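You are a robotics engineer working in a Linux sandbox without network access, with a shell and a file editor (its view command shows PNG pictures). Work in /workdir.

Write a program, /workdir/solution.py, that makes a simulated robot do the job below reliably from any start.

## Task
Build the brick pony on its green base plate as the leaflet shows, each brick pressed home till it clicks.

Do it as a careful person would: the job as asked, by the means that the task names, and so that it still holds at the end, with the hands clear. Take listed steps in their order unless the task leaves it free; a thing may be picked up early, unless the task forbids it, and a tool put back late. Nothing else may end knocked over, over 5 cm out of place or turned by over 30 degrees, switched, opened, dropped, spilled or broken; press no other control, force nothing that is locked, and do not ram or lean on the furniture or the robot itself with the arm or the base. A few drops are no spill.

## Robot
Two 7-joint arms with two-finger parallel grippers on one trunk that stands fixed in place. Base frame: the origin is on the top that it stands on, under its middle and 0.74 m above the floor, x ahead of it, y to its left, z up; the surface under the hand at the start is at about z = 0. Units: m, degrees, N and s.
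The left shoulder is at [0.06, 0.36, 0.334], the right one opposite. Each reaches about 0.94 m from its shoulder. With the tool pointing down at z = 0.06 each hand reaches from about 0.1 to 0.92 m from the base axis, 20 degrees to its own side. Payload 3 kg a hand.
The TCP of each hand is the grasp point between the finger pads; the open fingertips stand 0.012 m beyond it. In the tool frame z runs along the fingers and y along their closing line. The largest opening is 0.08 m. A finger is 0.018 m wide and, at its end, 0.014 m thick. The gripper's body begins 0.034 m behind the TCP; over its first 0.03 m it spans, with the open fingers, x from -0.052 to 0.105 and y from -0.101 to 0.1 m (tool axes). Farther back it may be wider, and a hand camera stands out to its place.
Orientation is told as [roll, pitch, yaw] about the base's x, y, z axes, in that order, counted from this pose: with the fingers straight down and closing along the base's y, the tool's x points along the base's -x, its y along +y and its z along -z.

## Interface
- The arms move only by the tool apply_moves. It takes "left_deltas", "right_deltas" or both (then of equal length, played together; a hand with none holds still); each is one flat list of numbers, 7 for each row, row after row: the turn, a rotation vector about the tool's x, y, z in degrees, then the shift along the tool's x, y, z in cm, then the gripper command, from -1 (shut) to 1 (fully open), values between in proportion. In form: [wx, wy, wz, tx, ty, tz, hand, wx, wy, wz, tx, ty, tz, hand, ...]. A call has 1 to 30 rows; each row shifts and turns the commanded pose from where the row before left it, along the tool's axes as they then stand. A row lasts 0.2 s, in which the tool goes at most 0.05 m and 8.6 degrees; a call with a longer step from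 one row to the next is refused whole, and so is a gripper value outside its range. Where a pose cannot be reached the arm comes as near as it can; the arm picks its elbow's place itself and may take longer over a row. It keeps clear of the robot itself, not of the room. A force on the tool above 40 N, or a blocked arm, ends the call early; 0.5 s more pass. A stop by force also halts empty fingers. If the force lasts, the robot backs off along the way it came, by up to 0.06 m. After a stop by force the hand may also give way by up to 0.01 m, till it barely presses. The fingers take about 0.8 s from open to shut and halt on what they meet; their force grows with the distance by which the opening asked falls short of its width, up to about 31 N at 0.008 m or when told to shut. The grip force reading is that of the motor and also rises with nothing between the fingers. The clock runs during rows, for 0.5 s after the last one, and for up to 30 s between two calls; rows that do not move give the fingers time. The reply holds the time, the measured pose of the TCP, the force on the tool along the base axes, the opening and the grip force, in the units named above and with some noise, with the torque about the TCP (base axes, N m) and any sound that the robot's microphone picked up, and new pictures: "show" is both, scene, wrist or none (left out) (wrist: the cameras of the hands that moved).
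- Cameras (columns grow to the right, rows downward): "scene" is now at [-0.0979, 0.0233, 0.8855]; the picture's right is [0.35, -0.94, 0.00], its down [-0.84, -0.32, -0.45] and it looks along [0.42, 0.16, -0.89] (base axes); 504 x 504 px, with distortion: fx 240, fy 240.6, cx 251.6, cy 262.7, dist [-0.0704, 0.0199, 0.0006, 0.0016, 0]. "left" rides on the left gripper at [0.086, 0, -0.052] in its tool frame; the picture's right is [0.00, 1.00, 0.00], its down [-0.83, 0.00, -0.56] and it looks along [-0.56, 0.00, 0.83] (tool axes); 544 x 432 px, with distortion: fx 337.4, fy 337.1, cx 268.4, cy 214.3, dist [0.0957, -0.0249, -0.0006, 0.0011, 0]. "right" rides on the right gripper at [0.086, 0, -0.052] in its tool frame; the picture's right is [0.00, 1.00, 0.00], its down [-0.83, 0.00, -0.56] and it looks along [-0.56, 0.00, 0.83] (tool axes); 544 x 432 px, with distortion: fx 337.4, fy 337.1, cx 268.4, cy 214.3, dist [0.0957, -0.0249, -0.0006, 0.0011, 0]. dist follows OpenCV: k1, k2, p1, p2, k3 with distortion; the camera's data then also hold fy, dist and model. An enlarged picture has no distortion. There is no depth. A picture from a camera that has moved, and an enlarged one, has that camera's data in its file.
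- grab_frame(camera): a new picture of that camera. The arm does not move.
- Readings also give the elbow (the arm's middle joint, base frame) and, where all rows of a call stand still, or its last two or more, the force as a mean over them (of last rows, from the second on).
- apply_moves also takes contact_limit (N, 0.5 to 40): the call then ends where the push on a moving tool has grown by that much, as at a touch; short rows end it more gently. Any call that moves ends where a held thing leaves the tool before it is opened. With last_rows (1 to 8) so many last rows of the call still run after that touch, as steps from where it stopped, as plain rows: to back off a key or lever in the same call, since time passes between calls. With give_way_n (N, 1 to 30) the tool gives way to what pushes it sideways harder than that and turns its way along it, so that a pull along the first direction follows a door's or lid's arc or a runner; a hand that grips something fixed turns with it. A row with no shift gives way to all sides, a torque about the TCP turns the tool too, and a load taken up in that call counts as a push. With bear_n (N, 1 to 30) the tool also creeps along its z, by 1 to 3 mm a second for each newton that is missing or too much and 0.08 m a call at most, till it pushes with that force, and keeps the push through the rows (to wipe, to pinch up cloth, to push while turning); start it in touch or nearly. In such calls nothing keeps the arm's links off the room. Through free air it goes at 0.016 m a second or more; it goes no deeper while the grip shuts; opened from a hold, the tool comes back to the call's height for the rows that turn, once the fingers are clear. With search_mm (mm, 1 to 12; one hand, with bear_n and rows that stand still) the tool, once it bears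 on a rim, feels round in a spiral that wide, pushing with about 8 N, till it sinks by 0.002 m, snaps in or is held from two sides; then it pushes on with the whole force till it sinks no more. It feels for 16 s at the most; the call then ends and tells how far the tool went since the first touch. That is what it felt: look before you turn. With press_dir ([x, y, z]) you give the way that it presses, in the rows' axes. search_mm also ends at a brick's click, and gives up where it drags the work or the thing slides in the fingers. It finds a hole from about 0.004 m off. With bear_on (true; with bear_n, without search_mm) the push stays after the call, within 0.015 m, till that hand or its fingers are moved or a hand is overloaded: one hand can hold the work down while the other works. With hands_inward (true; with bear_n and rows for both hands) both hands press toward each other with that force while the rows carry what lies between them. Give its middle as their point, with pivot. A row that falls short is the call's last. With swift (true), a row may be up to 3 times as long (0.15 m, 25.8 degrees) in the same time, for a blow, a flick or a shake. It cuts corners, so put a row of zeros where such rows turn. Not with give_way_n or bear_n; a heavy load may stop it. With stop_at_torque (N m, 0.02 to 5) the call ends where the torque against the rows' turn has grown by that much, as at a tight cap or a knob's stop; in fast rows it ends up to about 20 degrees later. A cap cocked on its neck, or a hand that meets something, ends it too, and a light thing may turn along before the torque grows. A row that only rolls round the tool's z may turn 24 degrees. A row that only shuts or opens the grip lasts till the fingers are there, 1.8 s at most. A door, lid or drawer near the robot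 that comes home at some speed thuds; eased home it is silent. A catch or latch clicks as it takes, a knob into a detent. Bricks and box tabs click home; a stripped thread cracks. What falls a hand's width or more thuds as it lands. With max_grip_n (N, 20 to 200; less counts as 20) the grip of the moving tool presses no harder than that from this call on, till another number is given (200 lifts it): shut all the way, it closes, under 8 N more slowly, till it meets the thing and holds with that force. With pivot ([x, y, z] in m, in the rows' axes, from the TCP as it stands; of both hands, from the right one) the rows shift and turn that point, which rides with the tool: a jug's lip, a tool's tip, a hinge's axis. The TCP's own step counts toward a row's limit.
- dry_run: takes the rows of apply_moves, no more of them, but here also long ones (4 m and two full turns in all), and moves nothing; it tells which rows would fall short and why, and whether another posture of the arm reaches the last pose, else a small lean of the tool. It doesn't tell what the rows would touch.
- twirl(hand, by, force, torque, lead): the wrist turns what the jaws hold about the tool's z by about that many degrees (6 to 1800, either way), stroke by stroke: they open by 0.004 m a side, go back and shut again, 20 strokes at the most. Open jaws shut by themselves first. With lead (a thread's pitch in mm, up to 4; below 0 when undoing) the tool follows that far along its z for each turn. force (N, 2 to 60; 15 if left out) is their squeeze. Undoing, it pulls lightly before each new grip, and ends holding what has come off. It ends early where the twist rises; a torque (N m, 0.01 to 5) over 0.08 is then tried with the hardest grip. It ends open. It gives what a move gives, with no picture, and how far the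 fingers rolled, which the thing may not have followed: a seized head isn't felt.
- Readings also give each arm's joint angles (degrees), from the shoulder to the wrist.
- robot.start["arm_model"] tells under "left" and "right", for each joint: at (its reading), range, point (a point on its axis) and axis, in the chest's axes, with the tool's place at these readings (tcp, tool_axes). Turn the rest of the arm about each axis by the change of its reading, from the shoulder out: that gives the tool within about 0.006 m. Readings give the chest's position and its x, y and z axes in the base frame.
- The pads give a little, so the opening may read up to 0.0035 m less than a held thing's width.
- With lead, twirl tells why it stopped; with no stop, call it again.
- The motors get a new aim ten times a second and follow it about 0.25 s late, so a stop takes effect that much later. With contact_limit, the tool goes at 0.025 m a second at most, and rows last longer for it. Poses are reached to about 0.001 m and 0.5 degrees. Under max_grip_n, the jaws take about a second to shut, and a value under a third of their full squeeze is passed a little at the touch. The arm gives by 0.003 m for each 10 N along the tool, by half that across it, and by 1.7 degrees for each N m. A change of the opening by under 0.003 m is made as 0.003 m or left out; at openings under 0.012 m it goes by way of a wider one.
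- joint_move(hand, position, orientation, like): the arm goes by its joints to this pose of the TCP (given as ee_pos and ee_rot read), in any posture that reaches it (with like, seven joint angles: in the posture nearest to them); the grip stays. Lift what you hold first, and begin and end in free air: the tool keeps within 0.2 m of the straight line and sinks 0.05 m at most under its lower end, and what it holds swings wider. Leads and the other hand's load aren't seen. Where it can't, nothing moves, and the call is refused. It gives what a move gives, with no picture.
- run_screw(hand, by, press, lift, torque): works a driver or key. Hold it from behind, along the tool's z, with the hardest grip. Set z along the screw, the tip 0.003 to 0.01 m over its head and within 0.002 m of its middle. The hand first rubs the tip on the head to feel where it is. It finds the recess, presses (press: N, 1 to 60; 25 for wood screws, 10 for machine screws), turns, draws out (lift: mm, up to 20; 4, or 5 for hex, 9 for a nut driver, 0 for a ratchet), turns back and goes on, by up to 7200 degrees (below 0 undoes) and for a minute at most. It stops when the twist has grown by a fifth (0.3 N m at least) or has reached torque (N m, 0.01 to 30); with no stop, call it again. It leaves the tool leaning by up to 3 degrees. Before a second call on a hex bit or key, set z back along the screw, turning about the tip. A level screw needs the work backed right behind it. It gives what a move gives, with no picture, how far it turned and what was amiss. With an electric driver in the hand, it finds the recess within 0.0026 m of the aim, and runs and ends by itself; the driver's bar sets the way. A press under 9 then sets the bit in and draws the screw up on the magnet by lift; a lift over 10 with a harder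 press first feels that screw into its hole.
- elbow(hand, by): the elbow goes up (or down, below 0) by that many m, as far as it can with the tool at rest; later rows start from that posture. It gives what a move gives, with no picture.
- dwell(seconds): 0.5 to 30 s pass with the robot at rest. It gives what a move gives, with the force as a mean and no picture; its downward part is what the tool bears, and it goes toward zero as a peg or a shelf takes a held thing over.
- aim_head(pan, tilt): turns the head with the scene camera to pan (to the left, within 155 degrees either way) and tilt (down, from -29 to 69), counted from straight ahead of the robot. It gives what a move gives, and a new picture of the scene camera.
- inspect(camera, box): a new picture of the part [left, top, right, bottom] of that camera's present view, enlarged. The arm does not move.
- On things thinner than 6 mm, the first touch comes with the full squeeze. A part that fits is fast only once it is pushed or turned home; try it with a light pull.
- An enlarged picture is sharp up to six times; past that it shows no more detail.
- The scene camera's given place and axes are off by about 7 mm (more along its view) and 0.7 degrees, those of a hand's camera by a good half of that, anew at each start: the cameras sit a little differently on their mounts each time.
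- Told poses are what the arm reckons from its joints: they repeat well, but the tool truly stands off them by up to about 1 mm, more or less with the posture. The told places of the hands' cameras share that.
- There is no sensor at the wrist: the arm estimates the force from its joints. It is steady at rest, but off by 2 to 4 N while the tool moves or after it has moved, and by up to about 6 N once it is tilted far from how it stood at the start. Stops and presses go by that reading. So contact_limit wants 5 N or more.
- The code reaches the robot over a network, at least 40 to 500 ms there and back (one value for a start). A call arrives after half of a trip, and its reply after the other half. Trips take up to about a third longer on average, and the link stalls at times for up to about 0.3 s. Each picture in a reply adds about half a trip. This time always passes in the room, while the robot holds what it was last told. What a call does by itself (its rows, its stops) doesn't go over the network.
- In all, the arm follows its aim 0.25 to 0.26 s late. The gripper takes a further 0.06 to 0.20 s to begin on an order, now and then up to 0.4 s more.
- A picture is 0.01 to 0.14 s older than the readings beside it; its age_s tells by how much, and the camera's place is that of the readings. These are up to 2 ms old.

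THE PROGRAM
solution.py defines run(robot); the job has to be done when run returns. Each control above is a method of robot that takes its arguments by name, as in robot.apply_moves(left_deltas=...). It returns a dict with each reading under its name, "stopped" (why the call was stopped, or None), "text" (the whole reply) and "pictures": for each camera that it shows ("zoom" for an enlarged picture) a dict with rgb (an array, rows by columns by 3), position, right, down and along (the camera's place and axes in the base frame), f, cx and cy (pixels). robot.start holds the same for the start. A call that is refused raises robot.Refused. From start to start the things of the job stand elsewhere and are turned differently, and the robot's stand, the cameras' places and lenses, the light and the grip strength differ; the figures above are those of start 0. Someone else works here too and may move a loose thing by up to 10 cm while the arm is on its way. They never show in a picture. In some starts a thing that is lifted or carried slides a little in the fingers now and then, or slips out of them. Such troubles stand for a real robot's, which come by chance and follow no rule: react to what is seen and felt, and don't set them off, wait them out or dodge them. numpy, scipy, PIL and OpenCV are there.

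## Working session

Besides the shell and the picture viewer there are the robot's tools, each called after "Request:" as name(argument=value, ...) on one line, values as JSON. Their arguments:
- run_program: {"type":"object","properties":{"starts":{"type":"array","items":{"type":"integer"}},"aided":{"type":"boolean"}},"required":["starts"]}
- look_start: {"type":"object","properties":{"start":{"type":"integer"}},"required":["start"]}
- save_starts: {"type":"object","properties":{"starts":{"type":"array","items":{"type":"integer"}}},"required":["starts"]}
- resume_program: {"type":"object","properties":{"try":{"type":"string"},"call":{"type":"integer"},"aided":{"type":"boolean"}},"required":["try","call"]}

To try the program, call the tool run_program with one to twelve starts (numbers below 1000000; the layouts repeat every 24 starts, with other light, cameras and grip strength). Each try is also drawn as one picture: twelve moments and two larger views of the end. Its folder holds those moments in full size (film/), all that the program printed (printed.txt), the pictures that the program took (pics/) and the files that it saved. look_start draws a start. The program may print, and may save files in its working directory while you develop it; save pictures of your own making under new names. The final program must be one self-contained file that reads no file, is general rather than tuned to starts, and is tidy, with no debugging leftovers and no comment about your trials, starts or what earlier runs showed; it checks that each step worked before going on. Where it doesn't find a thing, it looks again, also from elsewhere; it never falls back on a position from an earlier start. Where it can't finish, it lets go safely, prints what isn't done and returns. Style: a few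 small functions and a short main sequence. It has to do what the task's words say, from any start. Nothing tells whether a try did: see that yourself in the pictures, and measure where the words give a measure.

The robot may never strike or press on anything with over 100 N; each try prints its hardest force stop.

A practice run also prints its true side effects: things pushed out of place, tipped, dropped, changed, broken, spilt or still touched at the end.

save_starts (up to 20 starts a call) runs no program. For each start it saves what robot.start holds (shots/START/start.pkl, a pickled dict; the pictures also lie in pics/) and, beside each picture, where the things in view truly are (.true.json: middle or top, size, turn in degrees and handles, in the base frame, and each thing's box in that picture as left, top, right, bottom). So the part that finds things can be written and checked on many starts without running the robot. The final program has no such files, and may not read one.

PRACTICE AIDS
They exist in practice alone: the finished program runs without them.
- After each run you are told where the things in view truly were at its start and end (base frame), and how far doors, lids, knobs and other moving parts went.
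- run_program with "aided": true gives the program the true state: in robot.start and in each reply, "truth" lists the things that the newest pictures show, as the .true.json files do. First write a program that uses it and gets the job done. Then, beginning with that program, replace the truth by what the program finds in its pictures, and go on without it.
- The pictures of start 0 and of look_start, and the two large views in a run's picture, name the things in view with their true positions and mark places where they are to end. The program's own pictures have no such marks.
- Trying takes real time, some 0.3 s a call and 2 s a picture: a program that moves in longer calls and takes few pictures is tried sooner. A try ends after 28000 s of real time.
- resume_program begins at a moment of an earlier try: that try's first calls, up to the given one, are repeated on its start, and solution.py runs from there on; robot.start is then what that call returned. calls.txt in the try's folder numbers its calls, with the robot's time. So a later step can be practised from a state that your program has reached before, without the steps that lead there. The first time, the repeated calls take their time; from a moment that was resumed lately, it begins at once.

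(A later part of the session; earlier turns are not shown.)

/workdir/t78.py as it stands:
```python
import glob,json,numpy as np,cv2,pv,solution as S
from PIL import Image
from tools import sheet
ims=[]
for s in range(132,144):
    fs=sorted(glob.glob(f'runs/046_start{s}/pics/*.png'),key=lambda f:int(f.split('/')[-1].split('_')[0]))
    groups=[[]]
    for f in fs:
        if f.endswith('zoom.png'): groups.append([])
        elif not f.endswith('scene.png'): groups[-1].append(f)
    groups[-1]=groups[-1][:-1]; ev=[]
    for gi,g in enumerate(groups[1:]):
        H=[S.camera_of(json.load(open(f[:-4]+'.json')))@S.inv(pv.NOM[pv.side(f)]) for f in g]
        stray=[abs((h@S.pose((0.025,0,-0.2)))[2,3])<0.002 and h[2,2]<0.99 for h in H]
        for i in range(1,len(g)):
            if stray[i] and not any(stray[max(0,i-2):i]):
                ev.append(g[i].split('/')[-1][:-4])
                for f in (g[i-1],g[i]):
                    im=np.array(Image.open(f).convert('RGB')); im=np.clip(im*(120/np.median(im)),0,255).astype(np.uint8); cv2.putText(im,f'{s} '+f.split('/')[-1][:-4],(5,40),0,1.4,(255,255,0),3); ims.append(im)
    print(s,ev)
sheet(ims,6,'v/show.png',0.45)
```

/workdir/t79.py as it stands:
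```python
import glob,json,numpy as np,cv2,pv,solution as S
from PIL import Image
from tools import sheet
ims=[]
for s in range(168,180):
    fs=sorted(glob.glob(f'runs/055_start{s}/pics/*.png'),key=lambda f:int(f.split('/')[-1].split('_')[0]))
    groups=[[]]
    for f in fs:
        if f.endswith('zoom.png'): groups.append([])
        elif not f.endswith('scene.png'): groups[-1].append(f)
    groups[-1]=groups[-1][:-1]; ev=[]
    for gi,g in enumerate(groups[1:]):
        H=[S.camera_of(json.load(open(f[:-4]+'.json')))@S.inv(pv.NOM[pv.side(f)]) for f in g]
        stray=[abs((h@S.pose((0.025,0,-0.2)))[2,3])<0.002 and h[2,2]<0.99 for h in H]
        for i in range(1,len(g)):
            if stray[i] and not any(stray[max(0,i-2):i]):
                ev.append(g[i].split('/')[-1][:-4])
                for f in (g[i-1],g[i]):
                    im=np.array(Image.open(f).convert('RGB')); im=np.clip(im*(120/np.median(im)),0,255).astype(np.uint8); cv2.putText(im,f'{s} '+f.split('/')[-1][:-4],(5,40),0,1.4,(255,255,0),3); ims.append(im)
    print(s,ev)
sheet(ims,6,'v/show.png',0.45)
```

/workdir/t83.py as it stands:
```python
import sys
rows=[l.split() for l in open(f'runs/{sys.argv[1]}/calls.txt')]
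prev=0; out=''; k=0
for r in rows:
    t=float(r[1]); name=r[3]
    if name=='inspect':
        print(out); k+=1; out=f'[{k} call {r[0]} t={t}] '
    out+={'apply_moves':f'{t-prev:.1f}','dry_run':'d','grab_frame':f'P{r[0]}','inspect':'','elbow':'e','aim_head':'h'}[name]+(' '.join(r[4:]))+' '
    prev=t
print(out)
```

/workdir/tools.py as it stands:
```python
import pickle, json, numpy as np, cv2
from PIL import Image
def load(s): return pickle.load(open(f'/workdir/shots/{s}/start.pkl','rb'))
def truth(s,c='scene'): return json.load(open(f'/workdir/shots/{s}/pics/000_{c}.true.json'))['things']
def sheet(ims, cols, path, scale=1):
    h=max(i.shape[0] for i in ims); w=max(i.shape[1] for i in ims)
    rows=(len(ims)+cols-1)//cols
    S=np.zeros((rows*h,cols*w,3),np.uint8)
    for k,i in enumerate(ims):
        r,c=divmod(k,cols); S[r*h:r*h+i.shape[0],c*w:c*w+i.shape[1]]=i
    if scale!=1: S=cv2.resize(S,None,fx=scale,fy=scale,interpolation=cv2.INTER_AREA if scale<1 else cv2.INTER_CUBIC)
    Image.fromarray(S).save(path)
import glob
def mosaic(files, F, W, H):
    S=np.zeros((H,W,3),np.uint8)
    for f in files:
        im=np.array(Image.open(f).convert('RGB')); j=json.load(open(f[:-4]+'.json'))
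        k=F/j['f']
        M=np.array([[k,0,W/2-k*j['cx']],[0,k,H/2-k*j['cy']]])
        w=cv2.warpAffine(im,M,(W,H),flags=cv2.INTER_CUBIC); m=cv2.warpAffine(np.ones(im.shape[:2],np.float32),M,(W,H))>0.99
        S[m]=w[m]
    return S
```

View /workdir/v/show.png

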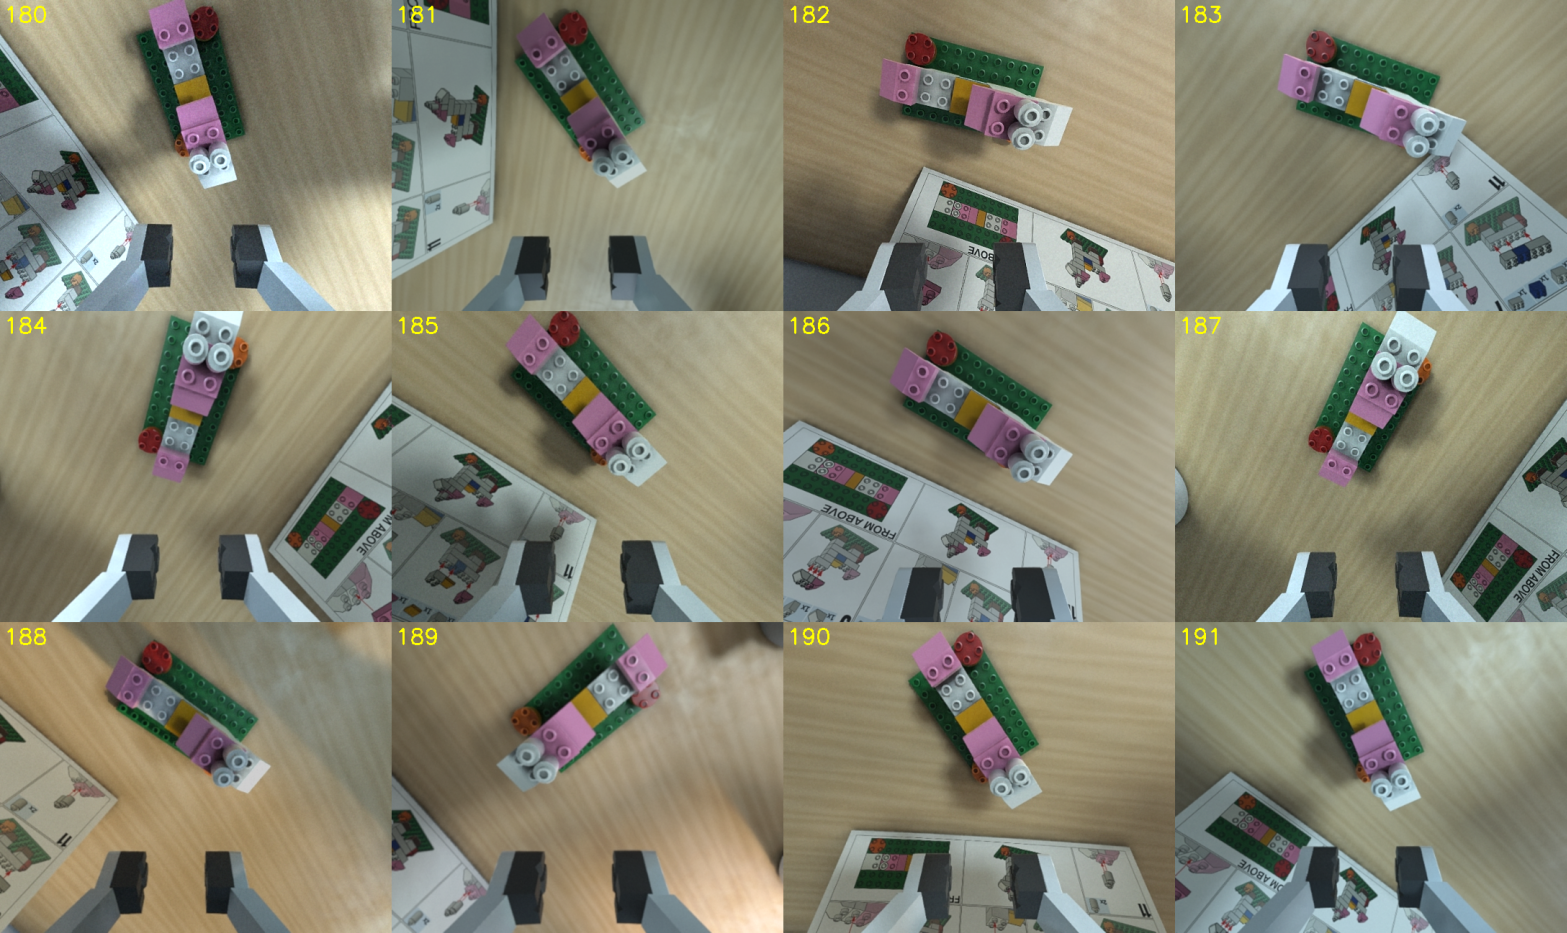

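```bash
cd /workdir && export OMP_NUM_THREADS=1; sed -e 's/range(132,144)/range(180,192)/; s/046_start/056_start/' t78.py > t79.py && python t79.py; python t83.py 056_start190 | cut -c1-900; for s in $(seq 180 191); do echo "== $s"; cat runs/056_start$s/printed.txt; done
```

```text
180 ['199_right']
181 ['250_left', '270_left', '309_left', '339_left', '369_right', '386_right', '465_left']
182 ['235_right', '661_left', '759_right']
183 []
184 ['073_left']
185 ['140_right', '184_right', '565_left']
186 ['772_right']
187 ['444_right', '485_right']
188 ['382_right']
189 ['240_left', '533_left', '546_left', '795_right']
190 ['086_left', '368_left', '635_right', '851_left', '926_left', '1038_right', '1060_right', '1074_right', '1131_right', '1158_left', '1183_right']
191 []
d 5.3 d 6.8 2.3 e h 
[1 call 8 t=18.1]  d 4.1 P11 d 4.4 P14 d 4.2 P17 d 4.6 P20 d 4.4 P23 d 6.8 1.3 d 4.2 P29 d 4.4 P32 d 4.1 P35 d 4.7 P38 d 4.4 P41 d 6.4 e P45 
[2 call 46 t=161.6]  d 6.8 2.7 e d 7.2 3.3 P54 d 3.1 1.4 1.5 d 4.3 1.3 1.3 1.2 d 4.1 P66 d 5.0 e P70 d 3.3 P73 
[3 call 74 t=227.7]  d 7.5 3.5 e d 7.5 6.8 2.9 P83 d 3.2 1.7 1.5 d 6.8 2.5 3.7 1.1 1.6 
[4 call 94 t=286.9]  d 4.2 P97 d 3.3 1.2 1.5 d 3.3 P104 2.5 P106 1.5 1.7 1.4 1.3 1.4 1.1 1.2 1.3 
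[5 call 115 t=316.7]  d 4.6 P118 d 3.2 1.8 1.5 d 4.2 P125 2.6 P127 1.6 1.2 1.7 1.3 1.3 1.3 1.3 1.1 1.8 1.5 1.2 
[6 call 139 t=352.6]  d 7.5 4.8 e d 6.8 3.8 P147 d 3.2 1.9 1.5 d 6.7 1.8 P155 2.8 P157 1.5 1.8 1.3 1.2 1.1 1.1 1.4 1.1 1.7 1.3 
[7 call 168 t=411.9]  d 6.4 P171 d 3.3 1.3 1.6 d 6.6 P178 3.0 P180 1.7 1.1 1.2 1.7 1.2 1.3 1.4 1.3 1.2 1.3 1.4 
[8 call 192 t=451.3]  d 3.6 e P196 d 3.3 1.7 1.5 d 3.4 P203 2.6 P205 1.9 1.8 1.3 1.4 1.1 1.3 1.2 1.5 1.4 
[9 call 215 t=484.5]  d 4.9 e P219 d 3.2 1.6 1.6 d 4.1 P226 2.9 P228 2.0 1.1 1.1 1.8 1.3 1.3 1.4 1.1 1.6 1.3 1.2 
[10 call 240 t=522.3]  d 4.5 P243 d 3.2 1.9 1.5 d 3.6 P250 3.4 P252 2.1 1.7 1.4 1.3 1.3 1.4 1.3 1.4 1.3 1.2 2.0 1.4 1.1 
[11 call 266 t=562.1]  d 5.8 P269 d 3.1 1.7 1.5 d 4.9 P276 5.0 P278 2.0 1.8 1.2 1.3 1.3 1.4 1.1 1.6 1.5 
[12 call 288 t=600.4]  d 6.2 P291 d 3.2 1.4 1.6 d 5.6 P298 3.3 P300 2.1 1.9 1.3 1.4 1.3 1.3 1.2 1.5 1.4 
[13 call 310 t=637.8]  d 6.8 1.3 P314 d 3.2 1.3 1.6 d 2.2 1.4 1.1 1.2 d 6.8 1.7 P327 d 4.2 P330 d 5.0 P333 d 4.1 P336 d 7.5 2.4 1.9 e d 6.8 3.0 P345 d 5.3 P348 d 5.8 P351 d 5.3 P354 d 4.5 P357 d 4.2 P360 d 4.2 P363 d 6.8 4.2 P367 d 6.8 3.3 2.3 1.3 1.2 1.3 d 4.1 P377 d 4.2 P380 d 4.1 P383 d 4.2 P386 d 5.0 e P390 d 4.1 e d 5.8 P396 d 4.5 P399 d 4.3 P402 d 6.1 P405 d 4.9 P408 d 6.6 P411 d 4.9 P414 d 5.6 P417 d 4.5 P420 d 4.2 d 6.8 2.5 P426 d 4.6 P429 d 4.2 P432 d 4.1 P435 d 6.8 1.7 P439 d 4.2 P442 d 4.2 P445 d 4.1 P448 d 4.9 P451 d 4.1 d 6.8 2.1 P457 d 4.2 P460 d 4.2 P463 d 4.2 P466 d 5.4 P469 d 6.6 P472 d 4.9 P475 d 4.3 P478 d 6.1 P481 d 4.5 P484 d 4.2 d 6.7 2.4 e P491 d 4.5 P494 d 4.5 P497 d 4.2 P500 d 4.9 P503 d 6.7 1.8 P507 d 4.2 P510 d 4.2 P513 d 4.2 P516 d 3.9 P519 d 4.1 e d 6.7 1.0 P526 d 3.9 P529 d 4.6 P532 d 4.1 P535 d 4.6 P538 d 6.7 1.4 e P543 d 4.2 e P547 d 6.8 4.5 P551 d 4.1 P55
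[14 call 586 t=1315.1]  d 3.8 P589 d 3.2 1.9 1.5 d 5.0 P596 2.8 P598 1.8 1.8 1.4 1.3 1.1 1.2 1.5 1.1 1.6 1.4 1.1 
[15 call 610 t=1351.1]  d 4.9 P613 d 3.3 1.7 1.5 d 4.9 P620 3.2 P622 1.9 1.7 1.2 1.1 P627 2.6 1.4 1.3 1.2 1.1 1.4 d 3.3 P636 d 4.5 P639 d 6.7 2.6 e d 6.7 2.7 P647 d 4.2 P650 d 5.0 P653 d 4.1 P656 d 7.0 2.3 e d 6.7 2.7 P664 d 5.3 P667 d 6.3 e 2.1 1.2 1.1 1.1 1.2 1.1 1.1 3.2 3.1 3.2 1.1 1.2 d 6.7 4.1 P686 d 5.0 P689 d 6.9 2.8 e d 6.7 2.7 1.2 P698 d 4.2 P701 d 4.9 P704 d 4.1 P707 d 6.7 2.3 d 6.8 2.7 P714 d 4.9 P717 d 4.7 2.2 1.1 1.2 1.1 1.2 1.1 1.2 1.1 1.2 
[16 call 729 t=1599.7]  d 5.3 e P733 d 3.2 1.8 1.6 d 4.1 P740 3.2 P742 2.4 1.1 1.8 1.3 1.4 1.1 1.2 1.3 1.2 1.6 1.3 1.1 
[17 call 755 t=1639.6]  d 6.8 2.5 1.1 e d 6.7 2.8 P764 d 3.2 1.9 1.5 d 6.7 6.8 1.1 e 3.6 1.2 1.5 
[18 call 777 t=1694.6]  d 6.7 3.4 P781 d 3.2 1.4 1.5 d 1.4 1.4 1.3 1.6 d 5.0 P793 d 5.0 P796 d 3.7 P799 d 4.5 P802 d 6.8 2.5 e d 6.8 2.7 P810 d 4.9 P813 d 4.6 P816 d 5.0 P819 
[19 call 820 t=1788.8]  d 6.8 2.5 P824 d 3.2 1.8 1.6 d 3.8 e P832 2.9 P834 2.1 1.8 1.3 1.4 1.1 1.1 1.3 1.2 1.5 1.4 
[20 call 845 t=1829.3]  d 6.7 2.8 1.1 e d 6.8 3.3 P854 d 3.1 1.9 1.5 d 2.2 1.3 1.1 1.6 d 4.1 P866 d 4.8 P869 d 3.6 P872 d 4.1 P875 d 7.5 3.1 e d 6.7 2.8 P883 d 5.0 P886 d 4.6 P889 d 5.0 P892 d 6.7 2.6 1.1 d 6.8 2.7 P900 d 4.1 P903 
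[21 call 904 t=1963.8]  d 6.7 2.4 e d 6.7 4.8 e P913 4.0 1.1 1.2 1.1 1.7 2.6 1.1 d 6.8 1.1 P924 d 6.2 P927 d 6.7 2.7 d 6.8 3.9 e P935 d 4.9 P938 d 3.8 P941 d 4.6 P944 d 4.1 P947 d 7.6 3.6 e d 6.9 2.1 P955 d 5.4 P958 
[22 call 959 t=2106.1]  d 6.7 2.2 P963 d 3.2 1.7 1.5 d 6.7 1.8 3.8 1.2 1.5 d 4.9 P976 d 4.8 P979 
[23 call 980 t=2159.8]  d 6.1 e P984 d 3.1 1.3 1.6 d 6.7 1.8 3.6 1.1 1.6 d 3.4 P997 d 4.9 P1000 
[24 call 1001 t=2213.7]  d 5.5 e P1005 1.6 1.1 1.3 d 5.2 P1011 d 5.0 P1014 d 4.1 P1017 d 4.2 P1020 d 6.8 4.1 e d 6.8 3.1 1.2 e P1030 d 4.1 P1033 d 5.0 P1036 d 4.1 P1039 d 7.6 3.7 e d 6.8 2.2 P1047 d 4.9 P1050 
[25 call 1051 t=2336.2]  d 6.4 e P1055 d 3.2 1.7 1.5 d 6.7 3.7 1.1 1.6 d 4.5 P1067 d 4.8 P1070 
[26 call 1071 t=2383.7]  d 6.7 4.4 1.1 e d 6.8 4.1 P1080 d 3.2 1.4 1.5 d 6.8 4.9 3.6 1.2 1.5 d 5.0 P1093 d 4.5 P1096 
[27 call 1097 t=2457.8]  d 7.5 2.9 e d 6.7 5.2 P1105 d 3.2 1.3 1.6 d 6.7 1.6 3.6 1.2 1.5 d 3.8 P1118 d 4.9 P1121 
[28 call 1122 t=2525.2]  d 3.7 P1125 d 3.2 1.2 1.5 d 3.3 P1132 2.8 P1134 2.9 1.4 1.3 1.2 1.3 1.2 1.7 1.4 
[29 call 1143 t=2558.1]  d 6.7 1.6 P1147 d 3.2 1.9 1.5 d 5.3 P1154 3.1 P1156 2.0 1.2 1.1 1.7 1.4 1.1 1.4 1.1 1.1 1.4 
[30 call 1167 t=2597.5]  d 6.5 P1170 d 3.2 1.8 1.6 d 4.6 3.6 1.1 1.6 
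[31 call 1180 t=2625.3]  d 3.3 P1183 d 3.2 1.3 1.6 d 3.6 P1190 3.1 P1192 2.4 1.8 1.1 1.2 1.3 1.1 1.6 1.5 
[32 call 1201 t=2658.5]  d 6.0 P1204 d 3.1 1.7 1.5 d 3.8 P1211 3.1 P1213 2.1 1.1 1.8 1.3 1.4 1.1 1.2 1.3 
[33 call 1222 t=2691.4]  d 6.5 P1225 d 3.2 1.1 1.5 d 4.2 P1232 3.0 P1234 2.3 1.7 1.3 1.4 1.1 1.1 1.2 1.5 1.3 
[34 call 1244 t=2726.6]  d 6.3 P1247 d 3.2 1.1 1.6 d 5.3 P1254 3.6 P1256 3.3 1.1 1.8 1.1 1.2 1.1 1.1 1.1 1.2 1.5 
[35 call 1267 t=2764.8]  d 6.7 3.0 e d 7.0 2.7 P1275 d 3.2 1.3 1.5 d 4.6 e 3.6 1.1 1.6 
[36 call 1286 t=2808.9]  d 3.4 P1289 d 3.1 1.2 1.5 d 3.4 P1296 4.2 P1298 3.0 1.8 1.1 1.4 1.3 1.1 1.6 1.3 d 3.6 P1309 d 4.2 P1312 d 7.5 3.5 e 
== 180
== 181
== 182
== 183
== 184
== 185
== 186
== 187
== 188
== 189
== 190
== 191
```

View /workdir/v/show.png

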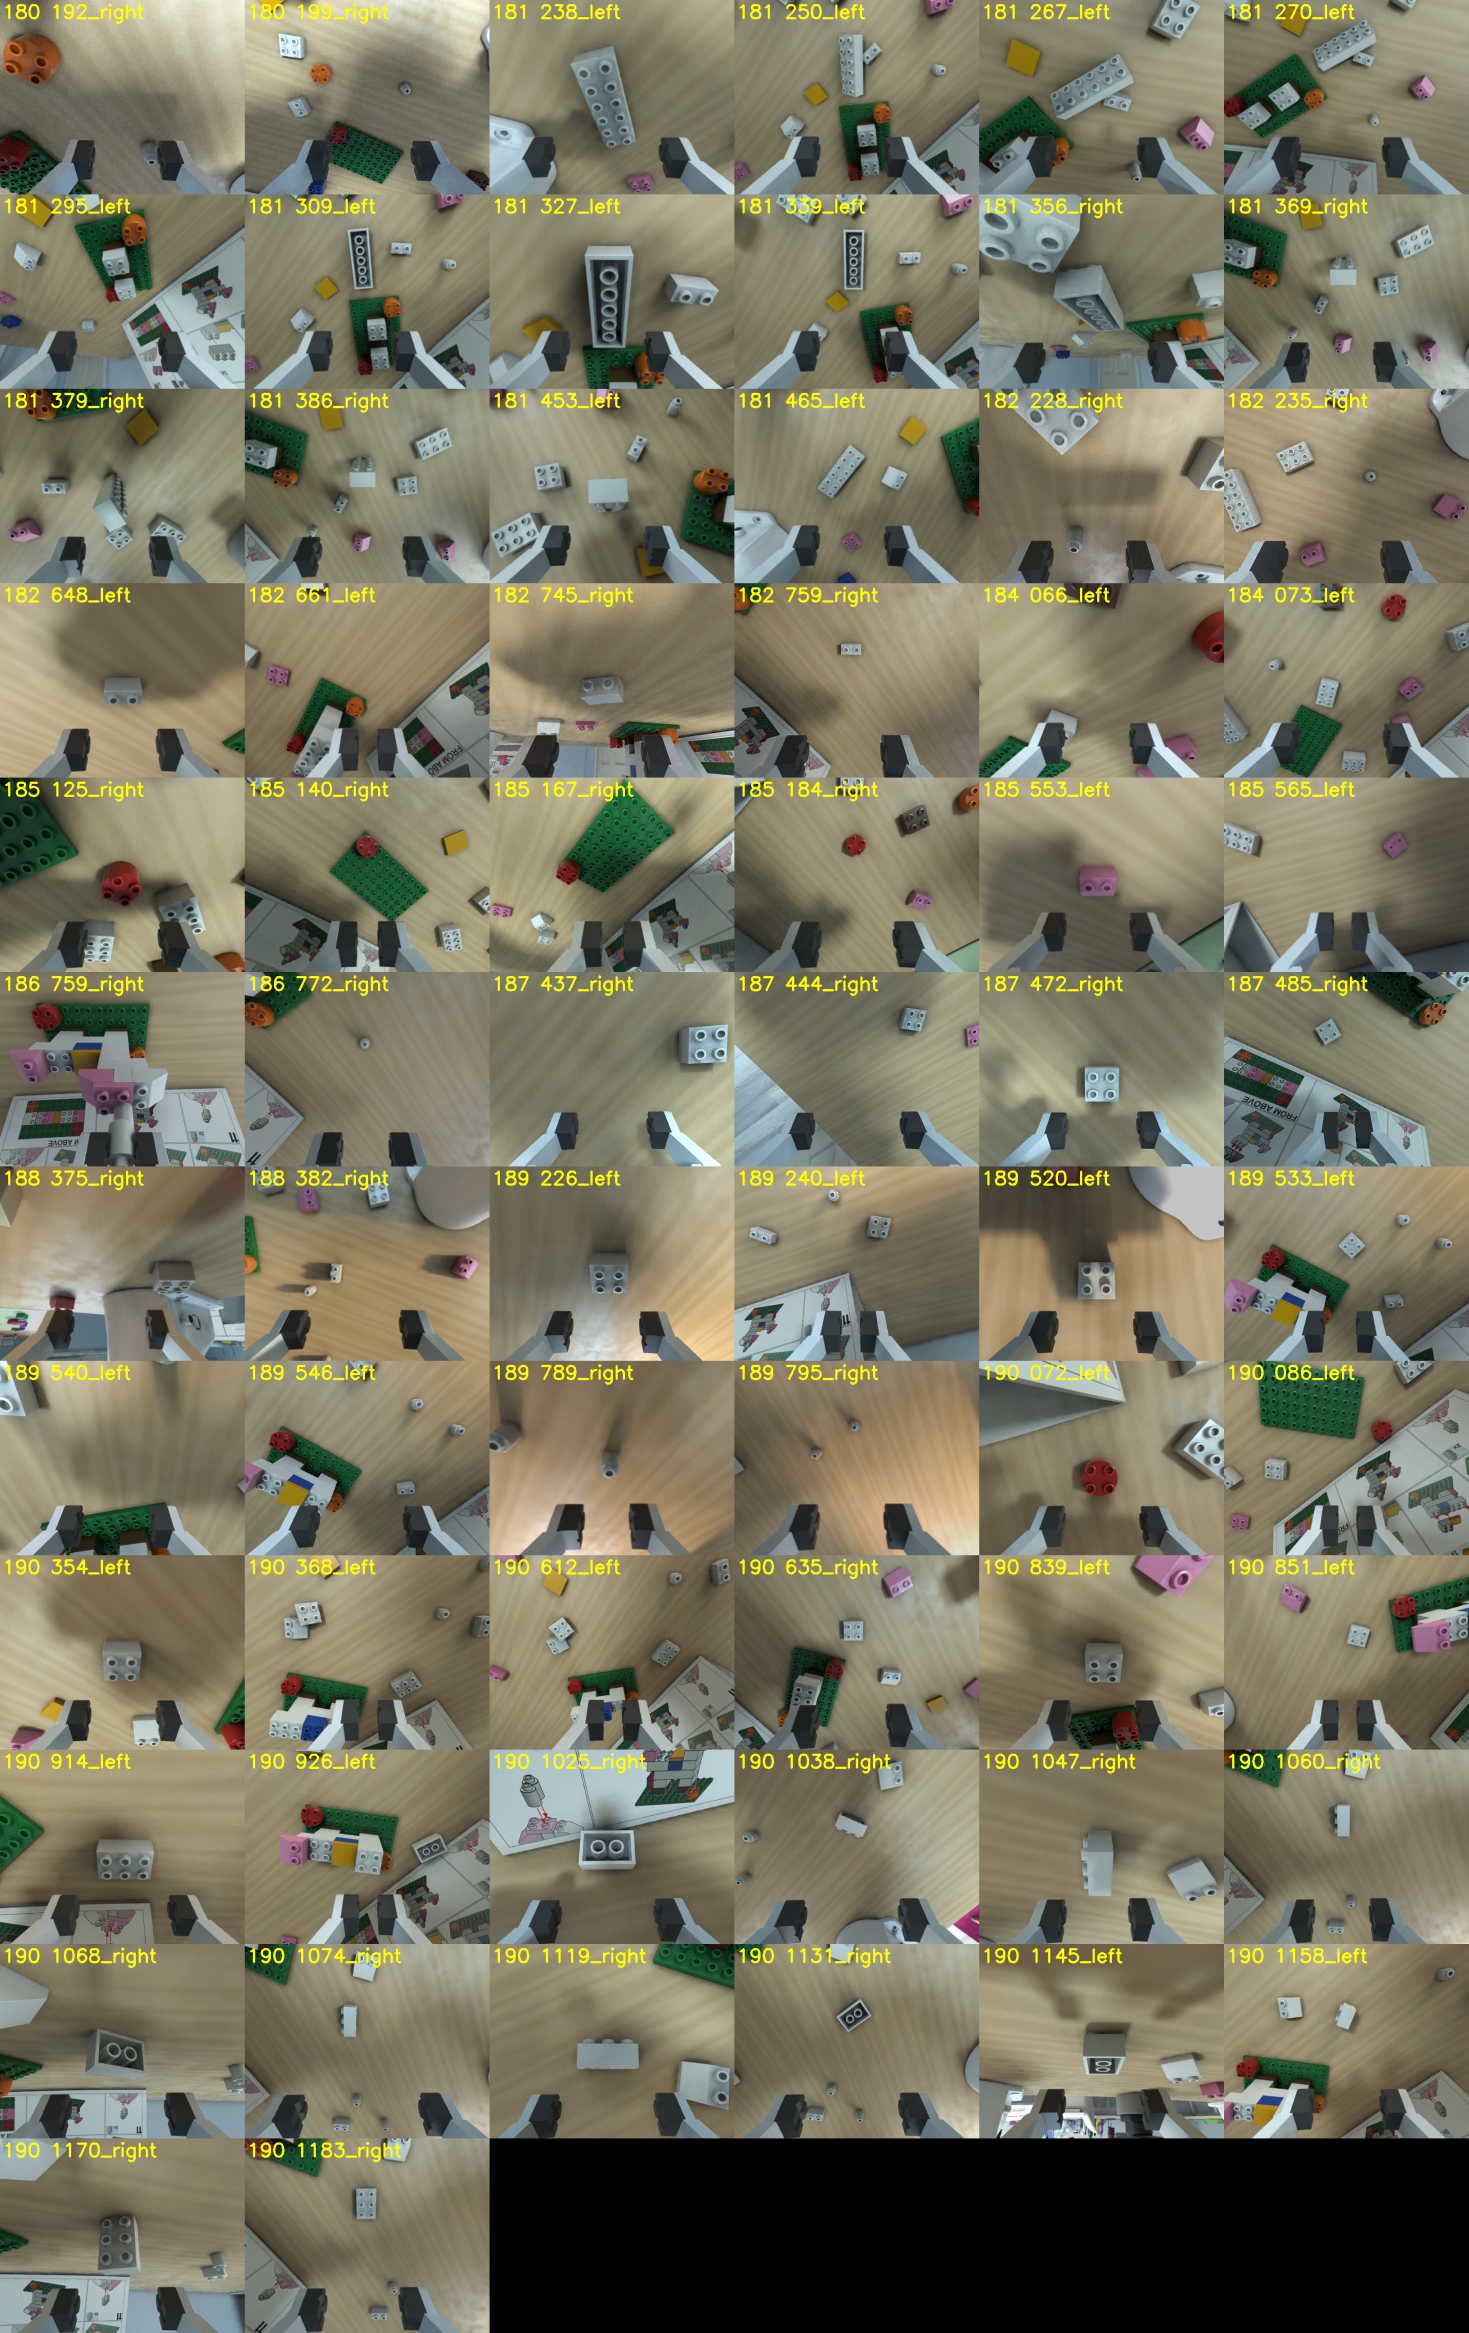

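```bash
cd /workdir && python -m py_compile solution.py && echo compiles; wc -l solution.py; grep -nE "^(import|from) " solution.py; echo ---; grep -nEi "open\(|np\.load|np\.save|pickle|imwrite|imread|truth|debug|trial|earlier run|start [0-9]|TODO|time\.sleep" solution.py; echo ---; grep -n "print(" solution.py; echo ---; sed -n '/^def run(/,$p' solution.py; for s in $(seq 168 179); do cmp -s solution.py runs/055_start$s/solution.py || echo differs $s; done; for s in $(seq 180 191); do cmp -s solution.py runs/056_start$s/solution.py || echo differs $s; done
```

```text
compiles
1784 solution.py
6:import contextlib
7:import copy
8:import itertools
9:import re
10:from collections import Counter, defaultdict, namedtuple
11:from dataclasses import dataclass, replace
13:import cv2
14:import numpy as np
15:from scipy import ndimage
16:from scipy.spatial import cKDTree
17:from scipy.spatial.transform import Rotation
---
803:            todo = np.flatnonzero(best < 0)
804:            if not len(todo):
806:            seed = arm.natural(hands[todo], swing)
807:            joints, slack, way = seed, np.ones(len(todo)), []
809:                joints, miss = arm.chain.solve(backed(hands[todo], distance), joints, 8 if way else 20)
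816:            best[todo], postures[todo] = slack * (0.5 if swing else 1), way[0]
854:        """The lowest route that is clear, or else a detour, found by trial and error."""
---
1716:        print("Perhaps not done: a joint was pressed again but was not heard to click")
1718:        print("Not done: the pony does not look as the leaflet shows it")
1778:        print(f"Not done: the last {len(STEPS) - len(bench.done)} pieces, because {trouble}")
---
def run(robot):
    bench = Bench(robot)
    try:
        persist(bench, survey)
        persist(bench, place_plate)
        persist(bench, clear_round_plate)
        for step in STEPS:
            persist(bench, build, step)
        persist(bench, check_pony)
    except (Trouble, robot.Refused) as trouble:
        print(f"Not done: the last {len(STEPS) - len(bench.done)} pieces, because {trouble}")
    for arm in bench.arms:
        with contextlib.suppress(Trouble, robot.Refused):
            if arm.load:
                set_down(bench, arm)
            if not arm.parked:
                bench.park(arm)
```

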